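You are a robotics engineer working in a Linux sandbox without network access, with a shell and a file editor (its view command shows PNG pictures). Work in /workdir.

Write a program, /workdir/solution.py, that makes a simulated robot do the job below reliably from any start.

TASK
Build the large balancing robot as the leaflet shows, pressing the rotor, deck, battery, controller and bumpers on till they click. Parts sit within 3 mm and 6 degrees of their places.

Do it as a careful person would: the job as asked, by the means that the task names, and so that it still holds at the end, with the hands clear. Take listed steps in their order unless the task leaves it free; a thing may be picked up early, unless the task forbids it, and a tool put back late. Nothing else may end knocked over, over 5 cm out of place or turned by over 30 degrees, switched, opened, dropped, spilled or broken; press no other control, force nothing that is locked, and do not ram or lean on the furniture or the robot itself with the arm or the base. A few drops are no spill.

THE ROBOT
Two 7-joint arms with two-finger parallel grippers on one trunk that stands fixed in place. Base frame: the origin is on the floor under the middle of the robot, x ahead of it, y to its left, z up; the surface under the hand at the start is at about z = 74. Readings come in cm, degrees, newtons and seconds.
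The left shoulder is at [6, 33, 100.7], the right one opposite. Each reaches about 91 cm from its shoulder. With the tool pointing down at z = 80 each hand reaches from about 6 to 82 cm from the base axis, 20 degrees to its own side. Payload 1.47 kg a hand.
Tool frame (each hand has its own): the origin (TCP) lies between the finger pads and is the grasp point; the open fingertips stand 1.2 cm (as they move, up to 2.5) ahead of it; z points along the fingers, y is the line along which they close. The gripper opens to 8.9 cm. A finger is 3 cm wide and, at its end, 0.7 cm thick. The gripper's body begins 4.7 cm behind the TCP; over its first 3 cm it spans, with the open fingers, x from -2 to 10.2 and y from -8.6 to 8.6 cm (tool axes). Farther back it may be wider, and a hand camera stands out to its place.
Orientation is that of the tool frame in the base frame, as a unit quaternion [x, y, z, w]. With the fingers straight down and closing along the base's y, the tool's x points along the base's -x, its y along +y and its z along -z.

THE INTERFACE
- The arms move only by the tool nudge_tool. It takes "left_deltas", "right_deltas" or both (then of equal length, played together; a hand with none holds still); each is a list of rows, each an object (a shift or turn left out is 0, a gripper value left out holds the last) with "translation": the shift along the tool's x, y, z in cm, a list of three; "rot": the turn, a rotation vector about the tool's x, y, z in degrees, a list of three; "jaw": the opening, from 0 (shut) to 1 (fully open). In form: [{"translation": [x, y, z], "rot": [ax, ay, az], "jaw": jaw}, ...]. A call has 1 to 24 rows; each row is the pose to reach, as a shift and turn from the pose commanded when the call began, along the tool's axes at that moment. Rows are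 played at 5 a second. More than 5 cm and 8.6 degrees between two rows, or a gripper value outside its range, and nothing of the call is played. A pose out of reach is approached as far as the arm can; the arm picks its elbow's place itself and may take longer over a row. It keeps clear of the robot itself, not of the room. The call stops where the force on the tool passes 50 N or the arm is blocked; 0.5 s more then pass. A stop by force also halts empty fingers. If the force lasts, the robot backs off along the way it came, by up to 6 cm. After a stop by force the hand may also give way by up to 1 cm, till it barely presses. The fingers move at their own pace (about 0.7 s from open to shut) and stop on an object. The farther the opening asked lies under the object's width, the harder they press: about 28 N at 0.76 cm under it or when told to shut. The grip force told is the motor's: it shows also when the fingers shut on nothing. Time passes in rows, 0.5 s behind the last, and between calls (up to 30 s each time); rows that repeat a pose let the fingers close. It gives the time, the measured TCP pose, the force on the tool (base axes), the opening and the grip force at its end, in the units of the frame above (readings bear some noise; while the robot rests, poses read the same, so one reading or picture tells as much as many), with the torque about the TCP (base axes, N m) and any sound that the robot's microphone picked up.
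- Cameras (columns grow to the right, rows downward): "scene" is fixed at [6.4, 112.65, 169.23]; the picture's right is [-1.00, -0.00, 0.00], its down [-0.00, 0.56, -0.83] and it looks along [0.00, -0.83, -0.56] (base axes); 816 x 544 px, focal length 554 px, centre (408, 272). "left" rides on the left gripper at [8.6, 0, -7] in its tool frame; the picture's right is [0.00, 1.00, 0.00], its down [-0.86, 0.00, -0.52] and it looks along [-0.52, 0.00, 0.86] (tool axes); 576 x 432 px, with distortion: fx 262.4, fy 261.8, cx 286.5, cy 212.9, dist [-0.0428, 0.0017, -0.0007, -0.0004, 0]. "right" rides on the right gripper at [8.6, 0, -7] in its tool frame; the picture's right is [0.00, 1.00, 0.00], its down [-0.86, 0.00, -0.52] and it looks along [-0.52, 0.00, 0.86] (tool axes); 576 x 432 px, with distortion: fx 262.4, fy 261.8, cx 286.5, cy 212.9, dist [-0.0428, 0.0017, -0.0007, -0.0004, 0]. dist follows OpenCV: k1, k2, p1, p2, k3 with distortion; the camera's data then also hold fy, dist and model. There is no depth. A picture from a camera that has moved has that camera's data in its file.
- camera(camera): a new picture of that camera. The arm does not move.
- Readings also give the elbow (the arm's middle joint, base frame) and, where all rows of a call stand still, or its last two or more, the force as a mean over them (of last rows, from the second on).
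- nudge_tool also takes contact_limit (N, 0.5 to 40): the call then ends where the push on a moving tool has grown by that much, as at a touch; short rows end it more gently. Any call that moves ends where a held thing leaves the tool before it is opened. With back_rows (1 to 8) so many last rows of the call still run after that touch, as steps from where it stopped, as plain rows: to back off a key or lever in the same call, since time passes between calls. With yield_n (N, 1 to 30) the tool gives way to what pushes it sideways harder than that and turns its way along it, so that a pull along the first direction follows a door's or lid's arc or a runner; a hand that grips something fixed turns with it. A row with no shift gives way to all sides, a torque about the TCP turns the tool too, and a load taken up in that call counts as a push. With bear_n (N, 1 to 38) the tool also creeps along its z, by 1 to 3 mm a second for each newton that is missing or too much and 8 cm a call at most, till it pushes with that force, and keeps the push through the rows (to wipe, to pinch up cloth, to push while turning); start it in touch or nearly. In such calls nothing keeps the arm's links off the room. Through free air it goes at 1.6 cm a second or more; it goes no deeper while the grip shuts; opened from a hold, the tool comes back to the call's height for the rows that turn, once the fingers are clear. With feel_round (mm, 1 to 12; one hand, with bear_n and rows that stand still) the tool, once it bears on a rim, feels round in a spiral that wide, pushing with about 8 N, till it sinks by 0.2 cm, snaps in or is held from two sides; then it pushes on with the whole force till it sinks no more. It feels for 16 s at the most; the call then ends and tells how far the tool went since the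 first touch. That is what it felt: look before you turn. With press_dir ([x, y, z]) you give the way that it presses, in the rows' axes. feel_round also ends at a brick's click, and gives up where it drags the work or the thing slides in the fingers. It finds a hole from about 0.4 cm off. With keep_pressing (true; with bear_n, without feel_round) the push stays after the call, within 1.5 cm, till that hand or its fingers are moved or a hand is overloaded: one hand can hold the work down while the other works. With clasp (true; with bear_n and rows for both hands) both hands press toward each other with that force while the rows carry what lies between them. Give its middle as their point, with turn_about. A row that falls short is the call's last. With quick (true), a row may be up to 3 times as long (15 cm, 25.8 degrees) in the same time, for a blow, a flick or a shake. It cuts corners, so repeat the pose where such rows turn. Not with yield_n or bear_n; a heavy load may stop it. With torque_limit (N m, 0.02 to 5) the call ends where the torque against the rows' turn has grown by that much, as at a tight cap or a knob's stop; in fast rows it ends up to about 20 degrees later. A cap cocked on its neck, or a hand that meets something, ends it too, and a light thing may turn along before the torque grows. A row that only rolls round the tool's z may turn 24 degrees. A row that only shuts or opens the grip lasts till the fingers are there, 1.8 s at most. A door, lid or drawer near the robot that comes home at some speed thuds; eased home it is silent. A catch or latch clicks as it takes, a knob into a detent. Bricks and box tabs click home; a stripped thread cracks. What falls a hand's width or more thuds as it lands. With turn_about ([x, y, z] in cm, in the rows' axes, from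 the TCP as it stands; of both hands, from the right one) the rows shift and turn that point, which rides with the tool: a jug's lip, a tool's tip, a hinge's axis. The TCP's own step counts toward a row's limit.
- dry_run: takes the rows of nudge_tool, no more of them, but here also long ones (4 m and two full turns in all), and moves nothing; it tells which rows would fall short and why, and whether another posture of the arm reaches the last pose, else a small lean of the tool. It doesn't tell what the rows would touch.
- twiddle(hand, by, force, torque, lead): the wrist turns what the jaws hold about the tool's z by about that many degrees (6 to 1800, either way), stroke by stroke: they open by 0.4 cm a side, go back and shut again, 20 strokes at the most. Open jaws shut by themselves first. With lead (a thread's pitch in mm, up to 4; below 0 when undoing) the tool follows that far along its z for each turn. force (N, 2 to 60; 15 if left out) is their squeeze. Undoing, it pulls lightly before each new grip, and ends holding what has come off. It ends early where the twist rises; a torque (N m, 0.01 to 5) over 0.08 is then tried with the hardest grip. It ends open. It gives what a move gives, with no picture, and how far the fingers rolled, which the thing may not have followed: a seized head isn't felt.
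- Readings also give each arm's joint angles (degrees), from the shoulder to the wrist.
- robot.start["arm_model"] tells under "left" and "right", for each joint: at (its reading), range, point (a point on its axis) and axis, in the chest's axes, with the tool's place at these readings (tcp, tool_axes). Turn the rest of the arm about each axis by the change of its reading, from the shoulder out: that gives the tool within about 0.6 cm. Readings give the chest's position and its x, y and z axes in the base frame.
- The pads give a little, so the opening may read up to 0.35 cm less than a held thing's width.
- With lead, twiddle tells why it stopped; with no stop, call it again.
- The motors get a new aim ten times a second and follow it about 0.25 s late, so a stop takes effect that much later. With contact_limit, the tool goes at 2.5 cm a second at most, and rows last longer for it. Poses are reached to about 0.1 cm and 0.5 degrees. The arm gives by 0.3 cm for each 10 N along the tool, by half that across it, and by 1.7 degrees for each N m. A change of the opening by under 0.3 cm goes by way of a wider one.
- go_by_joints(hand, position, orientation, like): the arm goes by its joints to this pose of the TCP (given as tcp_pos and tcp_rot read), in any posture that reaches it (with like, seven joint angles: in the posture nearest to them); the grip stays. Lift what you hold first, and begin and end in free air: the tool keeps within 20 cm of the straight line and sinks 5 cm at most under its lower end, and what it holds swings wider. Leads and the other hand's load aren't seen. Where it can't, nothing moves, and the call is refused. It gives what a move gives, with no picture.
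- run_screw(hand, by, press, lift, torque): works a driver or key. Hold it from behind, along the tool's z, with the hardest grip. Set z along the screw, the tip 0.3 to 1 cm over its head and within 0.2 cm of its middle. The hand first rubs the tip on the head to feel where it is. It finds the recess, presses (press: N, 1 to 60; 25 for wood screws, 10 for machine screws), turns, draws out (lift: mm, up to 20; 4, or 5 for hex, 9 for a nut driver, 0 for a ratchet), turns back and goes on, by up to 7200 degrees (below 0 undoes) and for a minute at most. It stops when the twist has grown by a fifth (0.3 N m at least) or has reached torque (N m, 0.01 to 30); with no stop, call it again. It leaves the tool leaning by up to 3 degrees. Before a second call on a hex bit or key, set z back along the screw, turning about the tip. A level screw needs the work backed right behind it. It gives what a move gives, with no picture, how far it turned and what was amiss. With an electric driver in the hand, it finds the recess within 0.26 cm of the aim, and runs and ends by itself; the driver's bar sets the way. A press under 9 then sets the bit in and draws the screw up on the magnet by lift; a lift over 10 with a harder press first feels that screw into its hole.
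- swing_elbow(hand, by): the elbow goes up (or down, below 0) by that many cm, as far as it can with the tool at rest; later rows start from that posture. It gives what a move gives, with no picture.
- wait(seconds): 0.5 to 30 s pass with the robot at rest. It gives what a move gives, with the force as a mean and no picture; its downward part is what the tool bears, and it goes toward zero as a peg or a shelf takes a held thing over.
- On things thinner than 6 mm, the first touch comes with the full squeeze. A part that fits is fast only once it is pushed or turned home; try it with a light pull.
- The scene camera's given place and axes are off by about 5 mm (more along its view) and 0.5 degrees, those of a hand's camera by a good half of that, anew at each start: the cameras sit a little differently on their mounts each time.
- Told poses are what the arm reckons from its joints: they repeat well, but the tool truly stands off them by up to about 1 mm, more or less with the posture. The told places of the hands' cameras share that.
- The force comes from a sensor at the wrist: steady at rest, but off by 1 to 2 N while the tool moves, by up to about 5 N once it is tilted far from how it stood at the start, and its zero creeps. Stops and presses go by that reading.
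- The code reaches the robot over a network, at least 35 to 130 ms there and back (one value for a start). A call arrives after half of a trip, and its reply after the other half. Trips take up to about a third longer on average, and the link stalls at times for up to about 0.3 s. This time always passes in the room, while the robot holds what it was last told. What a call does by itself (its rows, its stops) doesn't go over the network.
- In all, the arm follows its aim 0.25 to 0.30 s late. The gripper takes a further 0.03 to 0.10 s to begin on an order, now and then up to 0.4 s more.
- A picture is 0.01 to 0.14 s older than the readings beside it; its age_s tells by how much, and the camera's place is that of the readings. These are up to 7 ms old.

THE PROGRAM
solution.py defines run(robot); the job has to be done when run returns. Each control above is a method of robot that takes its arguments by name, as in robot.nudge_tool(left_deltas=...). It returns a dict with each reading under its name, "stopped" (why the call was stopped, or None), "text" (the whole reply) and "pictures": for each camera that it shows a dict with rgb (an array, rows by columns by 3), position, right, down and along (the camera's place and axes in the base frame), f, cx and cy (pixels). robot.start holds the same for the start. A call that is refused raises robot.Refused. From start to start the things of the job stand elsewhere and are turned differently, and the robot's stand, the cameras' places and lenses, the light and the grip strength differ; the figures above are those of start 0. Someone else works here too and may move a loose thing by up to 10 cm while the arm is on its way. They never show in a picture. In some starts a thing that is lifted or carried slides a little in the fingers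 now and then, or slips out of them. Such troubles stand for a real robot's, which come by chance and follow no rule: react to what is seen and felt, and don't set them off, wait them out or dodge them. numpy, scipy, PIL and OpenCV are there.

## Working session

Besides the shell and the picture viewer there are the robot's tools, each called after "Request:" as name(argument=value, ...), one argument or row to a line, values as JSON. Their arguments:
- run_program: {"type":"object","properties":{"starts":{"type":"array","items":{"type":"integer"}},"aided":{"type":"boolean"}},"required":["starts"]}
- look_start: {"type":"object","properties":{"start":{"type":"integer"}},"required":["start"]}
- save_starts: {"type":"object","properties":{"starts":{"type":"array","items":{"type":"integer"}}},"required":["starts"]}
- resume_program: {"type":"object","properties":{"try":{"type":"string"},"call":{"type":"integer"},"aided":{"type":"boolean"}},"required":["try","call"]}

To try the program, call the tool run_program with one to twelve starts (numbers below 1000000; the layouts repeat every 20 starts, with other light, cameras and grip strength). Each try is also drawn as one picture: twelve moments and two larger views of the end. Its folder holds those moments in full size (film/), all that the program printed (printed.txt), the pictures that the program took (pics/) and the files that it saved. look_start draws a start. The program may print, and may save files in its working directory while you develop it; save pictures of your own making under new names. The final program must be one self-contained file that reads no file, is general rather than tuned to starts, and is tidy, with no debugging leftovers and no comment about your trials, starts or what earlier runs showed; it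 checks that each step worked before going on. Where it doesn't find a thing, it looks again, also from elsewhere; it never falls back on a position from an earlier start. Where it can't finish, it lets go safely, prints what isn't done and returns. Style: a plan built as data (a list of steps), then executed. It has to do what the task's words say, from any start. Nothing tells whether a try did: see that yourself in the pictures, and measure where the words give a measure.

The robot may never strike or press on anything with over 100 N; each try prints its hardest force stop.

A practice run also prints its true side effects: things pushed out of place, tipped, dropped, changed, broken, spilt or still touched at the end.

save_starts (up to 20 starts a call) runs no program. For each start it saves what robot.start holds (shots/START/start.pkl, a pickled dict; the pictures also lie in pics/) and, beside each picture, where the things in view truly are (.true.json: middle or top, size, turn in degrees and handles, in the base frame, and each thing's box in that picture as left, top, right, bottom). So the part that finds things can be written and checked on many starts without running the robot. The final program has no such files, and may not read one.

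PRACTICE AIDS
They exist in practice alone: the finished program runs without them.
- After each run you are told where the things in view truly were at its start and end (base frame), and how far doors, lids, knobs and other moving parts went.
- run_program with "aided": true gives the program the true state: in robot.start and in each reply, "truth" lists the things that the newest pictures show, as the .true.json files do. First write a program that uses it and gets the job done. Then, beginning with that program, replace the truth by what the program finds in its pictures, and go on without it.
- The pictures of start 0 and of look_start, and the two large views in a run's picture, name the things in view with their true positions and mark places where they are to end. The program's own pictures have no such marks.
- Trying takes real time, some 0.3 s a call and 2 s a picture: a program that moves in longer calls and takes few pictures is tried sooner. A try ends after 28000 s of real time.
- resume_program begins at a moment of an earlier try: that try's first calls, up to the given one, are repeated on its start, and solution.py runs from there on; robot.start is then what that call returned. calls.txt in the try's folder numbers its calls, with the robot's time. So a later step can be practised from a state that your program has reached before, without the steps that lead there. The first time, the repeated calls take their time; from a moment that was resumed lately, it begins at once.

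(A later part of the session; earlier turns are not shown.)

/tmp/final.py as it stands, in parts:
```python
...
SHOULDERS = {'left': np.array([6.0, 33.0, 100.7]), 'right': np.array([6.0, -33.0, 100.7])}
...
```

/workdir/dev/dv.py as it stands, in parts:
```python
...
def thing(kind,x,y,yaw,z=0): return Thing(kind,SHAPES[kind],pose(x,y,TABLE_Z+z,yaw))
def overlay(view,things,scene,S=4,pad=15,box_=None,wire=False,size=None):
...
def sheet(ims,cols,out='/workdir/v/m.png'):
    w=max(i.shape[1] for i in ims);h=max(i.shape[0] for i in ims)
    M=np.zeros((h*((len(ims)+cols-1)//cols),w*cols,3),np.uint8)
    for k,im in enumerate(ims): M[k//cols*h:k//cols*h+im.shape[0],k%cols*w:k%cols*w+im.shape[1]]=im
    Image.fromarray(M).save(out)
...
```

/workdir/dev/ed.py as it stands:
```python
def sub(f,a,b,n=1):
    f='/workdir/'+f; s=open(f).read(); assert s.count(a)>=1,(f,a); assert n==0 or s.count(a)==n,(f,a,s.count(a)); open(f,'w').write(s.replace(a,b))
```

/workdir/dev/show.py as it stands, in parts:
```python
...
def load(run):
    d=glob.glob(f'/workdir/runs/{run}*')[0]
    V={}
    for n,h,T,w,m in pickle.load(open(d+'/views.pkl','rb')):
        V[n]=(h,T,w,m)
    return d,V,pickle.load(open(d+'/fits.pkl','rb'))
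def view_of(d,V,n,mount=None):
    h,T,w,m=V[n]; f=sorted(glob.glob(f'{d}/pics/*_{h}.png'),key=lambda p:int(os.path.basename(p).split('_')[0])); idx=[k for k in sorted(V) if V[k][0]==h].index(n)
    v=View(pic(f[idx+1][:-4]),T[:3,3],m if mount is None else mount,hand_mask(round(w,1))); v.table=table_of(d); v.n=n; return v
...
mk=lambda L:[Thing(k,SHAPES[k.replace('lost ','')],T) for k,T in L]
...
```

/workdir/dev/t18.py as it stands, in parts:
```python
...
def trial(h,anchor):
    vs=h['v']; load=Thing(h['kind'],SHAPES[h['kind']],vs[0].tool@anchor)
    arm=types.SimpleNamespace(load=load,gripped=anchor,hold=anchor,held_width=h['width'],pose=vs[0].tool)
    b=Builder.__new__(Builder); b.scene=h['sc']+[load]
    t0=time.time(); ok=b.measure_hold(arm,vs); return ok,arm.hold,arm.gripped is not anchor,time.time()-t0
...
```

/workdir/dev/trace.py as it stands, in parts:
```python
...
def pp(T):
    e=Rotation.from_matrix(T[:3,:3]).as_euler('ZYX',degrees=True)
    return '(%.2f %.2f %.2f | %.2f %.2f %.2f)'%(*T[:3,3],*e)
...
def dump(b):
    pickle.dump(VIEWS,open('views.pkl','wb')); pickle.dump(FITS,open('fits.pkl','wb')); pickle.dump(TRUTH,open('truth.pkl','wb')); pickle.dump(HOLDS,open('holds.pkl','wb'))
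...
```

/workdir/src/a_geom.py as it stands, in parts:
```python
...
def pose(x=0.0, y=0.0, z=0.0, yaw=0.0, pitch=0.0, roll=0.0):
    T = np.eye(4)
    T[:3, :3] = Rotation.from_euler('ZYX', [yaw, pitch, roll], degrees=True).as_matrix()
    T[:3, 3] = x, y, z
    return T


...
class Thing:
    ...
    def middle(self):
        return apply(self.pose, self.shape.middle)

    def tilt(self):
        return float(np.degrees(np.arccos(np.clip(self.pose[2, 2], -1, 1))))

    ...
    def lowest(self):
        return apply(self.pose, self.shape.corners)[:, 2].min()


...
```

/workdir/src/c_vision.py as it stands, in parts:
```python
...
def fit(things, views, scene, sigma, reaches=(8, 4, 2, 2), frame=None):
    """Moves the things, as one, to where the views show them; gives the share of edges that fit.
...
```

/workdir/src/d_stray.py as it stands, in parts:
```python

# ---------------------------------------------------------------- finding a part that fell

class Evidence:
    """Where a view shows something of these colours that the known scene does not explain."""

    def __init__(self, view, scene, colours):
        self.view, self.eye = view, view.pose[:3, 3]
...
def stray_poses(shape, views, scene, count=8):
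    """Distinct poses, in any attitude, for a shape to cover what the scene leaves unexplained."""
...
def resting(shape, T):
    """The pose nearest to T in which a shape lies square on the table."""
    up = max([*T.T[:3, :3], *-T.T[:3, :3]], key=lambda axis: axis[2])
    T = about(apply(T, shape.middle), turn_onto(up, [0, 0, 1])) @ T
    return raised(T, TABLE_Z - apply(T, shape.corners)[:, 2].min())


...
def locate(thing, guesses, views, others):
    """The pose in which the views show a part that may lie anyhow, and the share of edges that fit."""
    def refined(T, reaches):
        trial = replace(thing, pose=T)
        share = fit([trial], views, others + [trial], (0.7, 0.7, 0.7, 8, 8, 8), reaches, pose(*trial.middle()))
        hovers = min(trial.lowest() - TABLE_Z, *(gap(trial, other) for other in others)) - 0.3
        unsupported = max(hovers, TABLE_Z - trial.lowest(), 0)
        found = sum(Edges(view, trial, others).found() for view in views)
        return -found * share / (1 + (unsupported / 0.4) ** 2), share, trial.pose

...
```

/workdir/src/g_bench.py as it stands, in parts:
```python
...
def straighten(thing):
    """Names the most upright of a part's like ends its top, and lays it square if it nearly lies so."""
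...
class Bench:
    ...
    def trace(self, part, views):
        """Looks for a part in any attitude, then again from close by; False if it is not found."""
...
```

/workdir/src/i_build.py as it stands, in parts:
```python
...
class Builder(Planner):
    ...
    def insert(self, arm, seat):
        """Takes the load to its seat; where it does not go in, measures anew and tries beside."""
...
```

```bash
cd /workdir; cat src/b_models.py src/c_vision.py
```

```text
# ---------------------------------------------------------------- the parts

SIDE = 14.6
ROD_AT = 6.5
CORNERS = [(-ROD_AT, -ROD_AT), (ROD_AT, -ROD_AT), (ROD_AT, ROD_AT), (-ROD_AT, ROD_AT)]
STANDOFFS = [(-1.4, 4.1), (1.4, 4.1), (-2.0, -3.9), (2.0, -3.9)]
FLOOR_TOP = 1.58
POST_LENGTH = 12.1
POST_PINS, FACE_SLOTS = (-6.9, -2.3, 2.3, 6.9), (-8.4, -2.8, 2.8, 8.4)
UPRIGHT = pose(z=POST_LENGTH / 2, roll=90)


def crossed_frame(side, bar, brace, hub, z0, z1, colour, frame=np.eye(4)):
    """A square frame with two diagonal braces and a square hub."""
    bars = [box(0, (side - bar) / 2, side, bar, z0, z1, colour, frame @ pose(yaw=yaw))
            for yaw in (0, 90, 180, 270)]
    braces = [box(0, 0, (side - bar) * 2 ** 0.5, brace, z0, z1, colour, frame @ pose(yaw=yaw))
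              for yaw in (45, -45)]
    return bars + braces + [box(0, 0, hub, hub, z0, z1, colour, frame)]


def walls(x, y, size_x, size_y, thickness, z0, z1, colour):
    return [solid for s in (-0.5, 0.5) for solid in (
        box(x + s * (size_x - thickness), y, thickness, size_y, z0, z1, colour),
        box(x, y + s * (size_y - thickness), size_x, thickness, z0, z1, colour))]


def floor_solids():
    top = FLOOR_TOP
    solids = [box(0, 0, SIDE, SIDE, top - 0.06, top, 'white'),
              box(0, 0, SIDE - 0.1, SIDE - 0.1, 1.35, top - 0.06, 'table'),
              box(0, 7.06, 10.4, 0.52, top - 0.05, top + 0.01, 'blue'),
              box(7.06, 0, 0.52, 10.4, top - 0.05, top + 0.01, 'blue'),
              disc(0, 0, 3.58, top, 2.4, 'black'), disc(0, 0, 0.5, 2.4, 4.0, 'unsure')]
    for x, y in CORNERS:
        solids += [disc(x, y, 2.2, 0, 1.35, 'unsure'), disc(x, y, 0.5, top, 15.0, 'unsure'),
                   box(x, y, 1.7, 1.7, top - 0.01, top + 0.02, 'unsure')]
    for x, y in STANDOFFS:
        solids += [disc(x, y, 0.6, top, 4.8, 'brass'), disc(x, y, 0.4, 4.8, 5.6, 'unsure')]
    return solids


def deck_solids():
    return [box(0, 0, 5.62, 9.15, 0, 0.4, 'orange'), *walls(0, 1.95, 3.95, 2.55, 0.2, 0.4, 1.55, 'orange'),
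            box(0, 1.95, 1.9, 0.7, 0.39, 0.45, 'black'), box(0, -1.22, 2.57, 0.88, 0.4, 1.25, 'black'),
            box(0, -2.73, 3.78, 0.88, 0.4, 1.25, 'black')]


def controller_solids():
    return [box(0, 0, 4.2, 2.6, 0.85, 1.02, 'board'), box(0, 0.75, 2.1, 0.48, 0, 0.85, 'black'),
            box(0, -0.75, 3.38, 0.48, 0, 0.85, 'black'), box(-0.75, 0, 1.9, 1.08, 1.02, 1.35, 'grey'),
            disc(1.2, 0, 0.8, 1.02, 2.02, 'black')]


def post_solids():
    return [box(0, 0, 0.8, 0.8, 0, POST_LENGTH, 'black')] + [
        box(x, y, 0.57, 0.57, 0, POST_LENGTH, 'black') for x in (-0.5, 0.5) for y in (-0.5, 0.5)]


def face_solids(colour):
    return crossed_frame(POST_LENGTH - 0.02, 1.2, 1.4, 3.6, -0.15, 0.15, colour, UPRIGHT)


SHAPES = {
    'floor': Shape(floor_solids()),
    'rotor': Shape([disc(0, 0, 7.57, 0, 0.45, 'brass'), disc(0, 0, 2.0, 0.45, 1.47, 'brass'),
                    disc(0, 0, 0.52, 1.46, 1.48, 'black')]),
    'deck': Shape(deck_solids()),
    'battery': Shape([box(0, 0, 3.3, 1.95, 0, 6.3, 'black'), box(0, 0, 3.2, 1.96, 3.9, 5.2, 'teal')]),
    'controller': Shape(controller_solids(), 0.1),
    'post': Shape(post_solids()),
    'drive face': Shape(face_solids('blue') + [disc(0, 0, 7.55, 1.05, 1.48, 'brass', UPRIGHT),
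                                               disc(0, 0, 3.5, 0.15, 1.05, 'black', UPRIGHT)]),
    'plain face': Shape(face_solids('steel')),
    'top': Shape(crossed_frame(SIDE, 1.62, 1.42, 3.63, 0.27, 0.3, 'grey')
                 + [disc(0, 0, 2.5, 0.3, 1.62, 'black'), disc(0, 0, 1.55, 1.62, 1.82, 'red')]),
    'bumper': Shape([disc(0, 0, 2.19, 0, 1.0, 'grey'), disc(0, 0, 1.98, 1.0, 1.22, 'grey'),
                     disc(0, 0, 1.2, 1.22, 1.42, 'grey'), disc(0, 0, 0.5, -0.005, 0.01, 'black')], 0.1),
    'post rack': Shape([box(0, 0, 4.95, 18.0, 0, 1.4, 'wood')]
                       + [disc(0, y, 0.45, 1.4, 3.9, 'unsure') for y in POST_PINS]),
    'face rack': Shape([box(0, 0, 13.2, 21.0, 0, 1.2, 'wood')]
                       + [box(x, y + side, 2.0, 0.5, 1.2, 3.3, 'unsure')
                          for x in (-5.4, 5.4) for y in FACE_SLOTS for side in (-0.45, 0.45)]),
    'leaflet': Shape([box(0, 14.85, 42, 29.7, -0.3, 0, 'pale', pose(z=0.3, roll=60)),
                      box(0, 10.5, 42, 20, 0, 0.3, 'unsure'), box(0, 15.5, 42, 1, 0, 25, 'unsure')], 0.4),
    'shoulder': Shape([disc(0, 0, 15, 0, 34, 'unsure')], 1.0),
}
RACKED = {
    'post rack': [('post', pose(0, y, 1.4)) for y in POST_PINS],
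    'face rack': [('drive face' if y > 0 else 'plain face', pose(0, y, 1.2)) for y in FACE_SLOTS],
}


def unpacked(kind):
    """A thing of this kind, facing the robot, and what stands in it."""
    first = Thing(kind, SHAPES[kind], pose(z=TABLE_Z, yaw=-90))
    return [first] + [Thing(part, SHAPES[part], first.pose @ T, first) for part, T in RACKED.get(kind, [])]


def tip_reach(width):
    """How far the fingertips stand ahead of the TCP: the fingers swing on 5.5 cm links."""
    return float(np.sqrt(5.5 ** 2 - (width / 2 - 0.94) ** 2) - 3.0)


@functools.cache
def hand_mask(width):
    """What of the gripper hides things from its camera at this opening, with a margin, in the tool frame."""
    tip = tip_reach(width)
    solids = [box(0.6, 0, 5.6, 10.6, -9, -4.55, 'unsure')]
    for side in (-1, 1):
        solids += [box(0, side * (width / 2 + 0.3), 3.24, 0.84, tip - 3.7, tip + 0.12, 'unsure'),
                   box(0, side * (width / 2 + 0.7), 2.6, 1.5, tip - 5, tip - 0.8, 'unsure'),
                   box(0, side * (width / 4 + 3.2), 3.0, 6.4, -5, tip - 3.4, 'unsure')]
    return Shape(solids, 2.0)


@functools.cache
def hand_body(width):
    """The room that the gripper and its camera take at this opening, drawn on far up the arm."""
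    solids = [box(0, 0, 7.2, 10.8, -30, -4.7, 'unsure'), box(7.3, 0, 7.8, 3.0, -30, -6.1, 'unsure'),
              box(-4.6, 0, 3.0, 3.2, -30, -7.9, 'unsure')]
    for yaw in (0, 180):
        frame = pose(yaw=yaw) @ pose(y=width / 2, z=tip_reach(width), yaw=90, roll=-90)
        solids += [Solid([(0, 0), (0.6, 0), (1.2, 1), (1.2, 3.4), (0, 3.4)], -1.5, 1.5, 'unsure', frame),
                   Solid([(0, 3.4), (1.6, 3.4), (5.2, 5.6), (5.2, 30), (0, 30)], -1.5, 1.5, 'unsure', frame)]
    return Shape(solids, 0.6)

# ---------------------------------------------------------------- pictures and model fitting

CAMERA_MOUNT = pose(8.6, 0, -7) @ pose(pitch=-31.14) @ pose(yaw=90)


def balanced(rgb):
    """The picture with brightness and colour cast taken out, judged by the green table."""
    image = rgb.astype(np.float32)
    pixels = cv2.resize(image, None, fx=0.25, fy=0.25, interpolation=cv2.INTER_AREA).reshape(-1, 3)
    r, g, b = pixels.T
    green = (g > 1.15 * r) & (g > 0.98 * b) & (g > 45)
    if green.sum() < 200:
        return image
    return image * (PALETTE[COLOUR_ID['table']] / np.median(pixels[green], 0)).astype(np.float32)


class View:
    """A hand camera's picture. `mount` corrects where the camera is told to be."""

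    def __init__(self, picture, tcp, mount, fingers):
        self.image = balanced(picture['rgb'])
        u, _, vt = np.linalg.svd(np.array([picture[k] for k in ('right', 'down', 'along')], float).T)
        self.tool = np.eye(4)
        self.tool[:3, :3], self.tool[:3, 3] = u @ vt @ CAMERA_MOUNT[:3, :3].T, tcp
        self.told = self.tool @ CAMERA_MOUNT
        self.mount, self.pose = mount, self.told @ mount
        self.focal = np.array([picture['f'], picture['fy']])
        self.middle = np.array([picture['cx'], picture['cy']])
        self.dist = np.array(picture['dist'], float)
        self.fingers, self.others, self.table = fingers, [], None

    def project(self, points):
        """Pixels of points in the base frame; far outside for what the lens cannot see."""
        local = apply(inv(self.pose), points)
        x, y = (local[:, :2] / np.maximum(local[:, 2:], 0.5)).T
        k1, k2, p1, p2 = self.dist[:4]
        r2 = x * x + y * y
        gain = 1 + k1 * r2 + k2 * r2 * r2
        bent = np.c_[x * gain + 2 * p1 * x * y + p2 * (r2 + 2 * x * x),
                     y * gain + p1 * (r2 + 2 * y * y) + 2 * p2 * x * y]
        return np.where(((local[:, 2] > 0.5) & (r2 < 4))[:, None], bent * self.focal + self.middle, -99)

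    def inside(self, pixels, margin=0):
        height, width = self.image.shape[:2]
        return np.all((pixels >= margin) & (pixels <= [width - 1 - margin, height - 1 - margin]), -1)

    def sample(self, pixels, image=None):
        return cv2.remap(self.image if image is None else image, pixels.astype(np.float32), None,
                         cv2.INTER_LINEAR, borderMode=cv2.BORDER_REPLICATE)

    def rays(self, pixels):
        (fx, fy), (cx, cy) = self.focal, self.middle
        flat = cv2.undistortPoints(pixels.reshape(-1, 1, 2).astype(float),
                                   np.array([[fx, 0, cx], [0, fy, cy], [0, 0, 1]]), self.dist)[:, 0]
        return unit(np.c_[flat, np.ones(len(flat))] @ self.pose[:3, :3].T)

    def hands(self):
        return [Thing('hand', self.fingers, self.pose @ inv(self.mount) @ inv(CAMERA_MOUNT)), *self.others]

    def expected(self, scene, rays):
        """Distance and colour of what each ray should meet; the room beyond the table is mostly pale."""
        eye = self.pose[:3, 3]
        depth, colour = cast([*scene, *self.hands()], eye, rays)
        to_table = np.minimum((TABLE_Z - eye[2]) / np.minimum(rays[:, 2], -EPS), 500)
        if self.table:
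            beyond = self.table.distance(eye + to_table[:, None] * rays) > 0
            colour[np.isinf(depth) & beyond] = COLOUR_ID['pale']
        return np.minimum(depth, to_table), colour


def colour_axes():
    """For each pair of colours, the weights on R, G and B that tell them apart despite shading."""
    axes = np.zeros((len(PALETTE), len(PALETTE), 3))
    for (i, a), (j, b) in itertools.permutations(enumerate(PALETTE), 2):
        spread = 8.0 ** 2 * np.eye(3) + 0.15 ** 2 * (np.outer(a, a) + np.outer(b, b))
        weights = np.linalg.solve(spread, b - a)
        axes[i, j] = weights / (weights @ (b - a))
    return axes


COLOUR_AXES = colour_axes()


class Edges:
    """The edges of a thing that a view should show: where its colour meets another."""

    def __init__(self, view, thing, scene):
        self.view, self.thing = view, thing
        eye = view.pose[:3, 3]
        points = apply(thing.pose, thing.shape.points)
        keep = np.flatnonzero(view.inside(view.project(points), 6))
        self.local = np.zeros((0, 3))
        if not len(keep):
            return
        pixel = np.median(np.linalg.norm(points[keep] - eye, axis=1)) / view.focal[0]
        keep = keep[::max(1, int(2.5 * pixel / thing.shape.spacing))]
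        depth = np.linalg.norm(points[keep] - eye, axis=1)
        rays = (points[keep] - eye) / depth[:, None]
        across = np.cross(thing.shape.tangents[keep] @ thing.pose[:3, :3].T, rays)
        things = [thing, *(other for other in scene if other is not thing)]
        rows = np.flatnonzero((cast(things + view.hands(), eye, rays)[0] > depth - 0.04)
                              & (np.linalg.norm(across, axis=1) > 0.15))
        across = unit(across[rows]) / view.focal[0]
        beside = np.concatenate([unit(rays[rows] + k * across) for k in (-1.6, -0.1, 0.1, 1.6)])
        far_a, a, b, far_b = view.expected(things, beside)[1].reshape(4, -1)
        good = (a != b) & (a == far_a) & (b == far_b) & (np.maximum(a, b) != COLOUR_ID['unsure'])
        self.local = thing.shape.points[keep[rows[good]]]
        self.tangents = thing.shape.tangents[keep[rows[good]]]
        self.colours = a[good], b[good]

    def __len__(self):
        return len(self.local)

    def measure(self, reach):
        """Looks up to `reach` pixels to either side of each edge point for the edge.

        Gives the points, how many pixels each moves across its edge per cm of shift, the pixels
        by which the edge was found off, and how clear it was (0 to 1).
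        """
        view, T = self.view, self.thing.pose
        points, tangents = apply(T, self.local), self.tangents @ T[:3, :3].T
        pixels = view.project(points)
        jacobian = np.stack([view.project(points + d) - pixels for d in 0.01 * np.eye(3)], 2) * 100
        along = unit(np.einsum('nij,nj->ni', jacobian, tangents))
        normal = np.c_[-along[:, 1], along[:, 0]]
        across = np.einsum('nij,nj->ni', jacobian, np.cross(tangents, points - view.pose[:3, 3]))
        normal *= np.sign(np.sum(normal * across, 1))[:, None]
        steps = np.arange(-reach - 3, reach + 3.1, 0.5)
        lines = pixels[:, None] + steps[None, :, None] * normal[:, None]
        profile = sum(view.sample(lines + k * along[:, None]) for k in (-1, 0, 1)) / 3
        signal = np.einsum('nsc,nc->ns', profile, COLOUR_AXES[self.colours])
        slope = 2 * gaussian_filter1d(signal, 1.6, axis=1, order=1, mode='nearest')
        left, mid, right = slope[:, 5:-7], slope[:, 6:-6], slope[:, 7:-5]
        merit = np.where((mid >= left) & (mid > right), np.minimum(mid, 0.2), 0)
        merit = merit * (1 - 0.5 * (steps[6:-6] / reach) ** 2)
        rows, best = np.arange(len(points)), merit.argmax(1)
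        left, mid, right = left[rows, best], mid[rows, best], right[rows, best]
        bend = np.minimum(left - 2 * mid + right, -EPS)
        offset = steps[6 + best] + np.clip(0.25 * (left - right) / bend, -0.5, 0.5)
        clear = np.clip((mid - 0.04) / 0.1, 0, 1) * (merit[rows, best] > 0) * view.inside(pixels, 2)
        return points, np.einsum('ni,nij->nj', normal, jacobian), offset, clear

    def found(self):
        """How many of the edge points the picture bears out."""
        if not len(self):
            return 0.0
        _, _, offset, clear = self.measure(3)
        return float(np.sum((clear > 0.2) * np.exp(-(offset / 1.2) ** 2)))


def twist_columns(frame, points, gradient):
    """Pixels that edge points move per cm and degree of a twist in `frame`."""
    turn = np.radians(np.cross(points - frame[:3, 3], gradient))
    return np.c_[gradient @ frame[:3, :3], turn @ frame[:3, :3]]


def robust_solve(A, offset, clear, sigma, drift, scale):
    """The step that best explains the offsets, given how far each unknown may drift in all."""
    step = np.zeros(len(sigma))
    for width in (2 * scale, scale, scale, scale, scale):
        weight = clear / (1 + ((offset - A @ step) / width) ** 2) ** 2
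        H = A.T @ (A * weight[:, None]) + np.diag(sigma ** -2.0)
        step = np.linalg.solve(H, A.T @ (weight * offset) - drift / sigma ** 2)
    return step


def fit(things, views, scene, sigma, reaches=(8, 4, 2, 2), frame=None):
    """Moves the things, as one, to where the views show them; gives the share of edges that fit.

    `sigma` is how far they may be off along and about each axis of `frame` (the first thing's).
    """
    sigma = np.asarray(sigma, float)
    start = frame = things[0].pose if frame is None else frame
    for reach in reaches:
        seen = [edges for view in views for thing in things if len(edges := Edges(view, thing, scene))]
        if sum(map(len, seen)) < 8:
            return 0.0
        for _ in range(2):
            points, gradient, offset, clear = map(np.concatenate, zip(*(e.measure(reach) for e in seen)))
            step = robust_solve(twist_columns(frame, points, gradient), offset, clear, sigma,
                                untwist(inv(start) @ frame), 0.5 * reach)
            move(things, frame @ twist(step) @ inv(frame))
            frame = frame @ twist(step)
    return sum(edges.found() for edges in seen) / sum(map(len, seen))


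def calibrate(views, things, mount, reaches=(6, 4, 3, 2, 2)):
    """Fits how the camera sits on its hand, together with the things that lie on the table."""
    sigma = np.array([0.3] * 3 + [0.3] * 3 + [2, 2, 0.01, 0.02, 0.02, 5] * len(things)
                     + [0.01] * 3 * len(views))
    first_slip = 6 + 6 * len(things)
    slips = np.zeros((len(views), 3))
    starts = [thing.pose for thing in things]
    for reach in reaches:
        blocks = []
        for (v, view), (k, thing) in itertools.product(enumerate(views), enumerate(things)):
            edges = Edges(view, thing, things)
            if len(edges):
                points, gradient, offset, clear = edges.measure(reach)
                A = np.zeros((len(points), len(sigma)))
                A[:, :6] = -twist_columns(view.pose, points, gradient)
                A[:, 6 + 6 * k:12 + 6 * k] = twist_columns(thing.pose, points, gradient)
                A[:, first_slip + 3 * v:first_slip + 3 * v + 3] = -gradient
                blocks.append((A, offset, clear))
        drift = np.concatenate([untwist(mount), *(untwist(inv(start) @ thing.pose)
                                                  for start, thing in zip(starts, things)), *slips])
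        step = robust_solve(*map(np.concatenate, zip(*blocks)), sigma, drift, 0.5 * reach)
        mount = mount @ twist(step[:6])
        slips += step[first_slip:].reshape(-1, 3)
        for k, thing in enumerate(things):
            thing.pose = thing.pose @ twist(step[6 + 6 * k:12 + 6 * k])
        for view, slip in zip(views, slips):
            view.mount, view.pose = mount, pose(*slip) @ view.told @ mount
    return mount
```

```bash
cd /workdir; cat dev/t28.py dev/t21.py dev/show.py dev/ed.py mkdev.sh; ls runs | tail -12; ls runs/031_start204 | head -30
```

```text
from show import *
class A: pass
def setup(d,V,h):
    arm=A(); arm.pose,arm.width=h['own']; arm.gripped,arm.hold,arm.held_width=h['gripped'],h['hold'],h['width']
    arm.load=Thing(h['kind'],SHAPES[h['kind']],arm.pose@arm.hold); b=Builder.__new__(Builder); b.scene=mk(h['scene'])+[arm.load]
    views=[]
    for k,(n,P) in enumerate(h['views']):
        v=view_of(d,V,n); v.pose=P; T,w=h['partner'] if k==0 else h['own']; v.others=[Thing('hand',hand_body(round(w,1)),T)]; views.append(v)
    return b,arm,views
def replay(d,V,h):
    b,arm,views=setup(d,V,h)
    t0=time.time(); r=b.measure_hold(arm,views)
    print(h['kind'],[n for n,_ in h['views']],r,untwist(arm.hold@inv(h['gripped'])),arm.load.middle(),'tilt %.1f'%arm.load.tilt(),'%.1fs'%(time.time()-t0))
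# planner on a saved scene: t21.py file kind x y
from t7 import *
def scene_bench(f,s=0):
    b=bench(s); d=pickle.load(open(f,'rb')); b.scene=[Thing(k,SHAPES[k.replace('lost ','')],T) for k,T,_ in d['scene']]; b.table=footprint(d['table'])
    for t,(_,_,i) in zip(b.scene,d['scene']): t.base=None if i is None else b.scene[i]
    b.floor=b.scene[0]; return b
if __name__=='__main__':
    b=scene_bench(sys.argv[1]); kind=sys.argv[2]; xy=np.array(sys.argv[3:5],float)
    t=min((t for t in b.scene if t.kind==kind),key=lambda t:np.linalg.norm(t.middle()[:2]-xy))
    print(pp(t.pose),[(o.kind,round(gap(o,t),2)) for o in b.without(t) if gap(o,t)<4])
    G=grips(b.arms,t,(0,-12,12,-24,24)); P=pinches(b.arms,t); print(len(G),len(P),len(b.pickups(G)),len(b.pickups(P)))
    rows=[]
    for g in G+P:
        h=g.hand(t.pose); o=min(b.without(t),key=lambda o:gap(h,o)); rows.append((gap(h,o),o.kind,g.arm.name,g.arm.reaches(t.pose@g.tool),pp(g.tool),lean_of(t.pose@g.tool),h.lowest()-74))
    for r in sorted(rows,key=lambda r:-r[0])[:int(sys.argv[5])]: print('%.2f %s %s %s %s lean %.0f low %.2f'%r)
# usage: show.py run cols size N[:kind] ...   overlays of the logged fits on picture N
from dv import *
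def load(run):
    d=glob.glob(f'/workdir/runs/{run}*')[0]
    V={}
    for n,h,T,w,m in pickle.load(open(d+'/views.pkl','rb')):
        V[n]=(h,T,w,m)
    return d,V,pickle.load(open(d+'/fits.pkl','rb'))
def view_of(d,V,n,mount=None):
    h,T,w,m=V[n]; f=sorted(glob.glob(f'{d}/pics/*_{h}.png'),key=lambda p:int(os.path.basename(p).split('_')[0])); idx=[k for k in sorted(V) if V[k][0]==h].index(n)
    v=View(pic(f[idx+1][:-4]),T[:3,3],m if mount is None else mount,hand_mask(round(w,1))); v.table=table_of(d); v.n=n; return v
@functools.cache
def table_of(d):
    t=pickle.load(open(d+'/scene.pkl','rb'))['table']
    return footprint(GRID[t] if t.dtype==bool else t)
mk=lambda L:[Thing(k,SHAPES[k.replace('lost ','')],T) for k,T in L]
if __name__=='__main__':
    d,V,F=load(sys.argv[1]); cols,size=int(sys.argv[2]),int(sys.argv[3]); ims=[]
    for a in sys.argv[4:]:
        n,_,kind=a.partition(':'); n=int(n); v=view_of(d,V,n)
        fs=[f for f in F if n in f[0] and (not kind or f[1][0][0].startswith(kind.rstrip('+')))]
        if not fs: ims.append(cv2.resize(np.clip(v.image*1.2,0,255).astype(np.uint8)[::-1,::-1],None,fx=size/576,fy=size/576)); continue
        _,th,sc,s=fs[-1]; th,sc=mk(th),mk(sc)
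        im=np.ascontiguousarray(overlay(v,th,th+sc,size=size,wire=kind.endswith('+')))
        cv2.putText(im,'%d %s %.2f'%(n,th[0].kind,s),(3,12),0,0.45,(255,255,255)); ims.append(im)
    sheet(ims,cols)
def sub(f,a,b,n=1):
    f='/workdir/'+f; s=open(f).read(); assert s.count(a)>=1,(f,a); assert n==0 or s.count(a)==n,(f,a,s.count(a)); open(f,'w').write(s.replace(a,b))
#!/bin/bash
cd /workdir; cat src/[a-z]_*.py dev/trace.py dev/${1:-x4}.py > solution.py; python -c "import ast;ast.parse(open('solution.py').read())"
030_start58
030_start62
030_start63
030_start65
030_start72
030_start76
031_start202
031_start204
031_start205
031_start206
031_start207
031_start209
calls.txt
film
film.png
fits.pkl
holds.pkl
pics
printed.txt
scene.pkl
scene_0052.pkl
scene_0073.pkl
scene_0093.pkl
scene_0106.pkl
scene_0148.pkl
scene_0157.pkl
scene_0178.pkl
scene_0202.pkl
scene_0223.pkl
scene_0234.pkl
scene_0274.pkl
solution.py
trace.txt
truth.pkl
views.pkl
```

```bash
cd /workdir; cat src/a_geom.py; cat dev/x4.py; cat dev/trace.py
```

```text
"""Builds the large balancing robot as its leaflet shows.

Every part is found and measured with the hand cameras, by fitting a model of it to the edges in
the pictures. The job is the list PLAN; each step is picked, aligned, pushed home and checked.
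Lengths are in cm, angles in degrees and forces in newtons.
"""
import contextlib
import functools
import itertools
import re
from collections import Counter
from dataclasses import dataclass, replace

import cv2
import numpy as np
from scipy.ndimage import gaussian_filter1d
from scipy.spatial.distance import cdist
from scipy.spatial.transform import Rotation

TABLE_Z = 74.0
EPS = 1e-9


# ---------------------------------------------------------------- poses

def pose(x=0.0, y=0.0, z=0.0, yaw=0.0, pitch=0.0, roll=0.0):
    T = np.eye(4)
    T[:3, :3] = Rotation.from_euler('ZYX', [yaw, pitch, roll], degrees=True).as_matrix()
    T[:3, 3] = x, y, z
    return T


def twist(v):
    """The pose of a shift v[:3] and a rotation vector v[3:] (degrees)."""
    T = np.eye(4)
    T[:3, :3] = Rotation.from_rotvec(v[3:], degrees=True).as_matrix()
    T[:3, 3] = v[:3]
    return T


def untwist(T):
    return np.r_[T[:3, 3], Rotation.from_matrix(T[:3, :3]).as_rotvec(degrees=True)]


def inv(T):
    out = np.eye(4)
    out[:3, :3] = T[:3, :3].T
    out[:3, 3] = -T[:3, :3].T @ T[:3, 3]
    return out


def apply(T, points):
    return np.asarray(points, float) @ T[:3, :3].T + T[:3, 3]


def yaw_of(T):
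    return float(np.degrees(np.arctan2(T[1, 0], T[0, 0])))


def raised(T, dz):
    return pose(z=dz) @ T


def unit(v):
    return v / (np.linalg.norm(v, axis=-1, keepdims=True) + EPS)


def about(point, change):
    """A change of pose, made about a point instead of the origin."""
    return pose(*point) @ change @ pose(*np.negative(point))


def turn_onto(a, b):
    """The shortest turn that brings direction a onto direction b."""
    return twist(np.r_[0, 0, 0, Rotation.align_vectors([b], [a])[0].as_rotvec(degrees=True)])


def ranked(options):
    """The options that can be done, each a tuple led by its cost, the cheapest first."""
    return sorted((option for option in options if option[0] < np.inf), key=lambda option: option[0])


# ---------------------------------------------------------------- solids

# name: (R, G, B) in a balanced picture, and the spread of log brightness, redness and blueness
COLOURS = {
    'table': ((75, 112, 88), (0.5, 0.08, 0.07)), 'white': ((168, 175, 167), (0.25, 0.07, 0.06)),
    'grey': ((122, 124, 116), (0.6, 0.08, 0.08)), 'steel': ((112, 115, 103), (0.5, 0.12, 0.12)),
    'black': ((32, 33, 29), (0.6, 0.13, 0.13)), 'brass': ((112, 90, 22), (0.8, 0.14, 0.35)),
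    'orange': ((155, 90, 32), (0.6, 0.13, 0.25)), 'blue': ((36, 66, 108), (0.6, 0.25, 0.2)),
    'board': ((33, 82, 42), (0.5, 0.3, 0.18)), 'wood': ((115, 97, 64), (0.5, 0.08, 0.1)),
    'red': ((173, 55, 45), (0.5, 0.3, 0.2)), 'pale': ((160, 158, 136), (0.4, 0.07, 0.07)),
    'teal': ((42, 112, 94), (0.5, 0.2, 0.1)), 'unsure': ((0, 0, 0), (1, 1, 1)),
}
COLOUR_ID = {name: i for i, name in enumerate(COLOURS)}
PALETTE, SPREAD = (np.array(column, float) for column in zip(*COLOURS.values()))


class Solid:
    """A convex prism: an anticlockwise outline drawn up from z0 to z1, then moved by `frame`."""

    def __init__(self, outline, z0, z1, colour, frame=np.eye(4)):
        outline = np.asarray(outline, float)
        low = np.c_[outline, np.full(len(outline), z0)]
        high = np.c_[outline, np.full(len(outline), z1)]
        along = np.roll(low, -1, 0) - low
        normals = np.r_[unit(np.cross(along, [0, 0, 1])), [[0, 0, -1], [0, 0, 1]]]
        self.normals = normals @ frame[:3, :3].T
        self.offsets = np.sum(self.normals * apply(frame, np.r_[low, low[:1], high[:1]]), 1)
        low, high = apply(frame, low), apply(frame, high)
        self.edges = [*zip(low, np.roll(low, -1, 0)), *zip(high, np.roll(high, -1, 0)),
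                      *zip(low, high)]
        self.corners = np.r_[low, high]
        self.centre = self.corners.mean(0)
        self.radius = np.linalg.norm(self.corners - self.centre, axis=1).max()
        self.colour = COLOUR_ID[colour]

    def hit(self, origin, rays):
        """How far along each ray the solid is met (inf where it is missed)."""
        slope = rays @ self.normals.T
        slope[np.abs(slope) < EPS] = EPS
        t = (self.offsets - self.normals @ origin) / slope
        enter = np.where(slope < 0, t, -np.inf).max(1)
        leave = np.where(slope >= 0, t, np.inf).min(1)
        return np.where((enter < leave) & (enter > 0), enter, np.inf)

    def distance(self, points):
        """A lower bound of each point's distance from the solid."""
        return (points @ self.normals.T - self.offsets).max(1)


def box(x, y, size_x, size_y, z0, z1, colour, frame=np.eye(4)):
    corners = np.array([[-1, -1], [1, -1], [1, 1], [-1, 1]]) * [size_x / 2, size_y / 2]
    return Solid(corners + [x, y], z0, z1, colour, frame)


def disc(x, y, diameter, z0, z1, colour, frame=np.eye(4)):
    sides = 10 if diameter < 1 else 20 if diameter < 4 else 36
    angles = np.arange(sides) * 2 * np.pi / sides
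    radius = diameter / (1 + np.cos(np.pi / sides))
    return Solid(radius * np.c_[np.cos(angles), np.sin(angles)] + [x, y], z0, z1, colour, frame)


def footprint(points):
    """The room above the ground that these points span."""
    return Solid(cv2.convexHull(np.float32(points[:, :2]))[:, 0], 0, 200, 'unsure')


class Shape:
    """A union of solids, with points spread along their edges."""

    def __init__(self, solids, spacing=0.15):
        self.solids = solids
        points, tangents = [], []
        for a, b in itertools.chain(*(solid.edges for solid in solids)):
            count = int(round(np.linalg.norm(b - a) / spacing))
            points += [a + (b - a) * (k + 0.5) / count for k in range(count)]
            tangents += [unit(b - a)] * count
        self.points, self.tangents = np.array(points), np.array(tangents)
        self.spacing = spacing
        self.corners = np.concatenate([solid.corners for solid in solids])
        self.outline = np.r_[self.corners, self.points[::max(1, int(0.6 / spacing))]]
        self.centres = np.array([solid.centre for solid in solids])
        self.radii = np.array([solid.radius for solid in solids])
        self.low, self.high = self.corners.min(0), self.corners.max(0)
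        self.middle = (self.low + self.high) / 2
        self.radius = np.linalg.norm(self.corners - self.middle, axis=1).max()

    def distance(self, points):
        return np.min([solid.distance(points) for solid in self.solids], 0)


@dataclass(eq=False)
class Thing:
    kind: str
    shape: Shape
    pose: np.ndarray
    base: 'Thing' = None         # the rack or floor plate that it stands on
    origin: np.ndarray = None    # the pose from which it was last picked up
    fumbles: int = 0             # how often the other hand failed to take it

    def outline(self):
        return apply(self.pose, self.shape.outline)

    def middle(self):
        return apply(self.pose, self.shape.middle)

    def tilt(self):
        return float(np.degrees(np.arccos(np.clip(self.pose[2, 2], -1, 1))))

    def is_tall(self):
        return self.shape.high[2] > 2.5

    def lowest(self):
        return apply(self.pose, self.shape.corners)[:, 2].min()


def move(things, change):
    for thing in things:
        thing.pose = twist(untwist(change @ thing.pose))


def gap(a, b):
    """The room between two things, or a lower bound of it; below 0 where they overlap."""
    room = 5.0
    if np.linalg.norm(a.middle() - b.middle()) > a.shape.radius + b.shape.radius + room:
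        return room
    for one, other in ((a, b), (b, a)):
        points = apply(inv(other.pose) @ one.pose, one.shape.outline)
        points = points[np.all((points > other.shape.low - room) & (points < other.shape.high + room), 1)]
        if len(points):
            room = min(room, other.shape.distance(points).min())
    return room


def cast(things, origin, rays):
    """Distance and colour of what each unit ray meets first; the table lies behind all."""
    depth = np.full(len(rays), np.inf)
    colour = np.full(len(rays), COLOUR_ID['table'])
    for thing in things:
        start, local = apply(inv(thing.pose), origin), rays @ thing.pose[:3, :3]
        towards = thing.shape.centres - start
        squared = np.sum(towards ** 2, 1) - thing.shape.radii ** 2
        near = local @ towards.T > np.where(squared > 0, np.sqrt(np.abs(squared)), -np.inf)
        for k in np.flatnonzero(near.any(0)):
            solid, rows = thing.shape.solids[k], np.flatnonzero(near[:, k])
            t = solid.hit(start, local[rows])
            closer = t < depth[rows]
            depth[rows[closer]], colour[rows[closer]] = t[closer], solid.colour
    return depth, colour


_co=Builder.carry_out
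def carry_out(self,m):
    g=m.grip
    log('== MOVE',g.part.kind,g.arm.name,'from',pp(g.part.pose),'grip',pp(g.tool),'w',g.width,'seat' if m.step else 'pass' if m.taker else 'spot',pp(m.goal),'real %.0f'%(time.time()-T0))
    try: _co(self,m)
    except Exception as e:
        log('!! ',type(e).__name__,e); raise
    finally:
        dump(self); snapshot(self,'scene_%04d.pkl'%NCALL[0])
Builder.carry_out=carry_out
_mh=Builder.measure_hold
def measure_hold(self,arm,views):
    QUIET[0]=True; g0=arm.gripped; t0=time.time(); n0=len(FITS)
    HOLDS.append(dict(views=[(v.n,v.pose.copy()) for v in views],kind=arm.load.kind,gripped=g0,hold=arm.hold,width=arm.held_width,scene=[(t.kind,t.pose.copy()) for t in self.without(arm.load)],partner=(arm.partner.pose.copy(),arm.partner.width),own=(arm.pose.copy(),arm.width)))
    r=_mh(self,arm,views); QUIET[0]=False
    sh=[f[3] for f in FITS[n0:]]; del FITS[n0+1:]
    FITS[n0]=(FITS[n0][0],[(arm.load.kind,views[0].tool@arm.hold)],FITS[n0][2],sh[0])
    log('     hold',r,'%.1fs'%(time.time()-t0),'shares',np.array([sh[0],max(sh)]),'SLID' if arm.gripped is not g0 else '','vs gripped',untwist(arm.hold@inv(g0)),'foot',arm.hold[:3,3]-g0[:3,3])
    return r
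Builder.measure_hold=measure_hold
_loc=locate
def locate(thing,guesses,views,others):
    QUIET[0]=True; n0=len(FITS); T,s=_loc(thing,guesses,views,others); QUIET[0]=False; del FITS[n0:]
    FITS.append(([v.n for v in views],[(thing.kind,T)],[(t.kind,t.pose.copy()) for t in others],s))
    log('  LOCATE',thing.kind,'share %.2f'%s,pp(T),'middle',apply(T,thing.shape.middle),'views',[v.n for v in views]); return T,s
_run=run
_init=Builder.__init__
B=[None]
def init(self,robot): _init(self,robot); B[0]=self
Builder.__init__=init
_sv=Builder.survey
def survey(self):
    _sv(self)
    for a in self.arms: log('mount',a.name,untwist(a.mount))
    snapshot(self,'scene.pkl'); log('real %.0f'%(time.time()-T0))
Builder.survey=survey
def run(robot):
    try: _run(Spy(robot))
    finally:
        dump(B[0]); log('END real %.0f'%(time.time()-T0), 'floor',pp(B[0].floor.pose) if B[0].floor else None)


# ================= dev tracing
import time, pickle
T0=time.time()
np.set_printoptions(precision=2,suppress=True,linewidth=200)
def pp(T):
    e=Rotation.from_matrix(T[:3,:3]).as_euler('ZYX',degrees=True)
    return '(%.2f %.2f %.2f | %.2f %.2f %.2f)'%(*T[:3,3],*e)
LOGF=open('trace.txt','w')
def log(*a):
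    print(*a,file=LOGF,flush=True)
def extra(reply):
    return ['CONTACT '+l[11:17] if 'as much as was asked' in l else l[:200] for l in reply['text'].split('\n') if l and not l.startswith(('left_','right_','chest','time_s','left joints','right joints'))]
VIEWS=[]; NCALL=[0]; TRUTH=[]; LAST=[None]
KIND={'cube floor plate':'floor','slotted post':'post','plain face':'plain face','blue drive face':'drive face','cube top plate':'top','brass rotor':'rotor','orange deck':'deck','black battery':'battery','green controller':'controller','round bumper':'bumper'}
class Spy:
    def __init__(s,rb): s.rb=rb; s.start=rb.start; s.Refused=rb.Refused
    def __getattr__(s,k): return getattr(s.rb,k)
    def call(s,name,k):
        try: r=getattr(s.rb,name)(**k)
        except s.rb.Refused as e:
            NCALL[0]+=1; log('  #%d REFUSED'%NCALL[0],name,str(k)[:200],e); raise
        NCALL[0]+=1; LAST[0]=r
        if r.get('truth'): TRUTH.append((NCALL[0],r['truth']))
        return r
    def camera(s,**k):
        r=s.call('camera',k); x=[l for l in r['text'].split('\n') if 'heard' in l]; log('  #%d %s look'%(NCALL[0],k['camera'][0]),*x); return r
    def go_by_joints(s,**k):
        r=s.call('go_by_joints',k); h=k['hand']
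        log('  #%d %s t=%.0f joints ->'%(NCALL[0],h[0],r['time_s']),r[h+'_tcp_pos'],np.round(r[h+'_joint angles']).astype(int),'Fz',r[h+'_ft_force'][2],'w',r[h+'_width'],*extra(r)); return r
    def nudge_tool(s,**k):
        r=s.call('nudge_tool',k); h='left' if 'left_deltas' in k else 'right'; rows=k.pop(h+'_deltas')
        log('  #%d %s t=%.0f n=%d %s%s%s ->'%(NCALL[0],h[0],r['time_s'],len(rows),np.array(rows[-1]['translation']),' jaw %.1f'%(rows[-1]['jaw']*8.88) if 'jaw' in rows[-1] else '',' '+str(k).replace('contact_limit','lim') if k else ''),r[h+'_tcp_pos'],'F',r[h+'_ft_force'],'w',r[h+'_width'],*extra(r)); return r
_look=Arm.look
def look(self):
    v=_look(self); v.n=NCALL[0]
    VIEWS.append((NCALL[0],self.name,self.pose.copy(),self.width,self.mount.copy()))
    return v
Arm.look=look
FITS=[]; HOLDS=[]; QUIET=[False]
_fit=fit
def fit(things,views,scene,sigma,reaches=(8,4,2,2),frame=None):
    before=things[0].pose.copy()
    s=_fit(things,views,scene,sigma,reaches,frame)
    if len(views)<=2 or QUIET[0]:
        if not QUIET[0]: log('     fit %s x%d v%d share %.2f %s moved %s'%(things[0].kind,len(things),len(views),s,pp(things[0].pose),untwist(inv(before)@things[0].pose)))
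        FITS.append(([v.n for v in views],[(t.kind,t.pose.copy()) for t in things],[(t.kind,t.pose.copy()) for t in scene if t not in things and t.kind!='hand'],s))
    return s
_best=best_fit
def best_fit(things,changes,views,*a):
    s,P=_best(things,changes,views,*a)
    if len(views)>2: log('  found',things[0].kind,'share %.2f'%s,pp(P[0]),'scores',np.array([c[0] for c in changes]))
    return s,P
def dump(b):
    pickle.dump(VIEWS,open('views.pkl','wb')); pickle.dump(FITS,open('fits.pkl','wb')); pickle.dump(TRUTH,open('truth.pkl','wb')); pickle.dump(HOLDS,open('holds.pkl','wb'))
def snapshot(b,name):
    pickle.dump(dict(scene=[(t.kind,t.pose,b.scene.index(t.base) if t.base else None) for t in b.scene],table=b.table.corners,mounts=[a.mount for a in b.arms]),open(name,'wb'))
```

```bash
cd /workdir; cp -r src src_old_0340; grep -n "ON_TABLE =" src/*.py; python - <<'E'
import sys; sys.path.insert(0,'dev')
from ed import sub
sub('src/d_stray.py','''        trial = replace(thing, pose=T)
        share = fit([trial], views, others + [trial], (0.7, 0.7, 0.7, 8, 8, 8), reaches, pose(*trial.middle()))
''','''        trial = replace(thing, pose=T)
        sigma = LYING if np.allclose(T, resting(thing.shape, T), atol=0.03) else ANYHOW
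        share = fit([trial], views, others + [trial], sigma, reaches, pose(*trial.middle()))
''')
sub('src/d_stray.py','''finding a part that fell

class Evidence''','''finding a part that fell

LYING, ANYHOW = (0.7, 0.7, 0.002, 0.01, 0.01, 8), (0.7, 0.7, 0.7, 8, 8, 8)


class Evidence''')
E
grep -n "LOCATE" runs/031_*/trace.txt | cut -c1-200; cat dev/dv.py | head -30
```

```text
src/d_find.py:7:ON_TABLE = (1.0, 1.0, 0.01, 0.02, 0.02, 8.0)
runs/031_start204/trace.txt:168:  LOCATE battery share 0.78 (59.78 10.44 74.95 | 97.41 -0.12 89.56) middle [62.9  10.85 74.98] views [111, 113, 115, 117]
runs/031_start204/trace.txt:177:  LOCATE battery share 0.63 (59.84 10.47 74.82 | 96.87 -0.06 87.50) middle [62.97 10.85 74.96] views [119, 121, 123, 125]
runs/031_start204/trace.txt:342:  LOCATE post share 0.74 (40.64 4.47 73.76 | 55.64 -57.07 -89.92) middle [35.64  7.88 73.76] views [238, 240, 242, 244]
runs/031_start204/trace.txt:351:  LOCATE post share 0.70 (40.79 4.40 73.87 | 62.48 -65.63 -97.25) middle [35.79  7.79 73.56] views [246, 248, 250, 252]
runs/031_start205/trace.txt:485:  LOCATE top share 0.98 (53.59 -21.95 74.01 | -100.78 0.20 0.15) middle [ 53.59 -21.95  75.06] views [337, 339, 341, 343]
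runs/031_start205/trace.txt:494:  LOCATE top share 0.98 (53.62 -21.96 74.01 | 79.19 -0.08 -0.20) middle [ 53.61 -21.96  75.06] views [345, 347, 349, 351]
runs/031_start207/trace.txt:323:  LOCATE drive face share 0.79 (54.36 41.93 75.26 | -90.27 -0.27 1.74) middle [53.51 41.96 81.29] views [225, 227, 229, 231]
runs/031_start207/trace.txt:332:  LOCATE drive face share 0.78 (54.02 41.94 87.28 | 89.78 -0.09 178.42) middle [53.52 41.95 81.22] views [233, 235, 237, 239]
runs/031_start207/trace.txt:787:  LOCATE bumper share 0.74 (38.26 0.13 73.90 | -128.28 5.03 -0.15) middle [38.23  0.08 74.6 ] views [568, 570, 572, 574]
runs/031_start207/trace.txt:796:  LOCATE bumper share 0.72 (38.25 0.09 73.98 | 121.43 -0.57 -2.97) middle [38.22  0.07 74.69] views [576, 578, 580, 582]
import sys,glob,json,os,pickle,time
import numpy as np, cv2
from PIL import Image
_src=''.join(open(f).read() for f in sorted(glob.glob('/workdir/src/[a-y]_*.py')))
exec(compile(_src,'src','exec'),globals())
np.set_printoptions(precision=3,suppress=True,linewidth=200)
def pic(path):
    d=json.load(open(path+'.json')); d['rgb']=np.array(Image.open(path+'.png').convert('RGB')); return d
def thing(kind,x,y,yaw,z=0): return Thing(kind,SHAPES[kind],pose(x,y,TABLE_Z+z,yaw))
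def overlay(view,things,scene,S=4,pad=15,box_=None,wire=False,size=None):
    E=[Edges(view,t,scene) for t in things]; E=[e for e in E if len(e)]
    allp=np.concatenate([view.project(apply(t.pose,t.shape.corners)) for t in things])
    allp=allp[allp[:,0]>-98]
    x0,y0=np.maximum(allp.min(0)-pad,0).astype(int); x1,y1=np.minimum(allp.max(0)+pad,[576,432]).astype(int)
    if box_: x0,y0,x1,y1=box_
    if size: S=size/max(x1-x0,y1-y0,1)
    im=np.clip(255*(np.clip(view.image[y0:y1,x0:x1],0,None)/230.)**0.8,0,255).astype(np.uint8)
    im=cv2.resize(im,None,fx=S,fy=S,interpolation=cv2.INTER_CUBIC)
    f=lambda p:tuple(np.round(((p-[x0,y0]+0.5)*S-0.5)*16).astype(int).tolist())
    if wire:
        for t in things:
            P=apply(t.pose,t.shape.points); eye=view.pose[:3,3]; d=np.linalg.norm(P-eye,axis=1)
            vis=cast(list({id(q):q for q in [t,*scene]}.values())+view.hands(),eye,(P-eye)/d[:,None])[0]>d-0.04
            for p in view.project(P[vis]): cv2.circle(im,f(p),10,(0,255,255),-1,cv2.LINE_AA,4)
    for e in E:
        P,g,o,c=e.measure(3)
        for p,oo,cc in zip(view.project(P),o,c):
            cv2.circle(im,f(p),16,(255,0,255) if cc>0.2 and abs(oo)<0.7 else (255,255,0) if cc>0.2 else (255,0,0),-1,cv2.LINE_AA,4)
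    return im[::-1,::-1]
def sheet(ims,cols,out='/workdir/v/m.png'):
```

```bash
cd /workdir/dev; cat > t29.py <<'E'
# replay of the logged locate calls: t29.py run [first view numbers]
from show import *
def relocate(d,V,f,guess=None):
    ns,th,sc,s=f; views=[view_of(d,V,n) for n in ns]; others=mk(sc); part=mk(th)[0]
    for v in views:
        h=V[v.n][0]; S=SHOULDERS['left' if h=='right' else 'right']; v.others=[]
    t0=time.time(); T,share=locate(part,[part.pose]+stray_poses(part.shape,views,others),views,others)
    old=part.middle(); ot=part.tilt(); part.pose=T; straighten(part)
    print(os.path.basename(d),part.kind,ns,'old %.2f'%s,old,'tilt %.0f'%ot,'| new %.2f'%share,part.middle(),'tilt %.0f'%part.tilt(),'low %.2f'%(part.lowest()-74),'%.0fs'%(time.time()-t0),flush=True)
    return part
if __name__=='__main__':
    d,V,F=load(sys.argv[1]); want=[int(a) for a in sys.argv[2:]]
    L=[l for l in open(d+'/trace.txt') if 'LOCATE' in l]
    keys=[eval(l.split('views')[1]) for l in L]
    for f in F:
        if f[0] in keys and len(f[1])==1 and (not want or f[0][0] in want): relocate(d,V,f)
E
(timeout 500 python t29.py 031_start204 > /tmp/a.log 2>&1 &  timeout 500 python t29.py 030_start72 742 > /tmp/b.log 2>&1; timeout 300 python t29.py 031_start207 >> /tmp/b.log 2>&1; wait); cat /tmp/a.log /tmp/b.log
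```

```text
031_start204 battery [111, 113, 115, 117] old 0.78 [62.9   10.846 74.975] tilt 90 | new 0.78 [62.896 10.846 74.98 ] tilt 90 low 0.00 13s
031_start204 battery [119, 121, 123, 125] old 0.63 [62.966 10.848 74.956] tilt 87 | new 0.62 [62.929 10.837 74.98 ] tilt 90 low 0.00 13s
031_start204 post [238, 240, 242, 244] old 0.74 [35.637  7.882 73.765] tilt 90 | new 0.73 [35.948  7.971 74.785] tilt 90 low 0.00 12s
031_start204 post [246, 248, 250, 252] old 0.70 [35.794  7.785 73.557] tilt 93 | new 0.62 [35.863  7.983 74.785] tilt 90 low 0.00 16s
030_start72 top [742, 744, 746, 748] old 0.88 [57.776  3.395 88.433] tilt 171 | new 0.89 [57.594  3.561 89.933] tilt 9 low 13.98 53s
031_start207 drive face [225, 227, 229, 231] old 0.79 [53.509 41.965 81.291] tilt 2 | new 0.79 [53.509 41.965 81.292] tilt 2 low 1.24 16s
031_start207 drive face [233, 235, 237, 239] old 0.78 [53.523 41.952 81.217] tilt 178 | new 0.78 [53.523 41.952 81.217] tilt 2 low 1.18 17s
031_start207 bumper [568, 570, 572, 574] old 0.74 [38.227  0.084 74.6  ] tilt 5 | new 0.78 [38.222  0.073 74.712] tilt 0 low 0.00 9s
031_start207 bumper [576, 578, 580, 582] old 0.72 [38.218  0.069 74.685] tilt 3 | new 0.73 [38.222  0.066 74.712] tilt 0 low 0.00 8s
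```

```bash
cd /workdir/dev; cat > /tmp/o.py <<'E'
from t29 import *
d,V,F=load('031_start204')
f=[f for f in F if f[0]==[246,248,250,252]][-1]
part=relocate(d,V,f); print(pp(part.pose)); pickle.dump(part.pose,open('/tmp/post.pkl','wb'))
others=mk(f[2]); ims=[]
for n in f[0]+[238,240,242,244]:
    v=view_of(d,V,n); ims.append(np.ascontiguousarray(overlay(v,[part],others+[part],size=440,wire=True)))
sheet(ims,4)
E
cp /tmp/o.py o_tmp.py; python o_tmp.py; grep -i "post" ../runs/031_start204/printed.txt | head; ls ../runs/031_start204/film
```

```text
031_start204 post [246, 248, 250, 252] old 0.70 [35.794  7.785 73.557] tilt 93 | new 0.62 [35.863  7.983 74.785] tilt 90 low 0.00 7s
(40.85 4.56 74.78 | -124.41 0.00 90.00)
Setback: the post left the fingers.
Stopped: no hand can bring a post to its seat. Not fitted: post, drive face, drive face, plain face, plain face, top, bumper, bumper, bumper, bumper.
00_0s.png
01_24s.png
02_51s.png
03_104s.png
04_141s.png
05_173s.png
06_221s.png
07_264s.png
08_339s.png
09_424s.png
10_499s.png
11_608s.png
```

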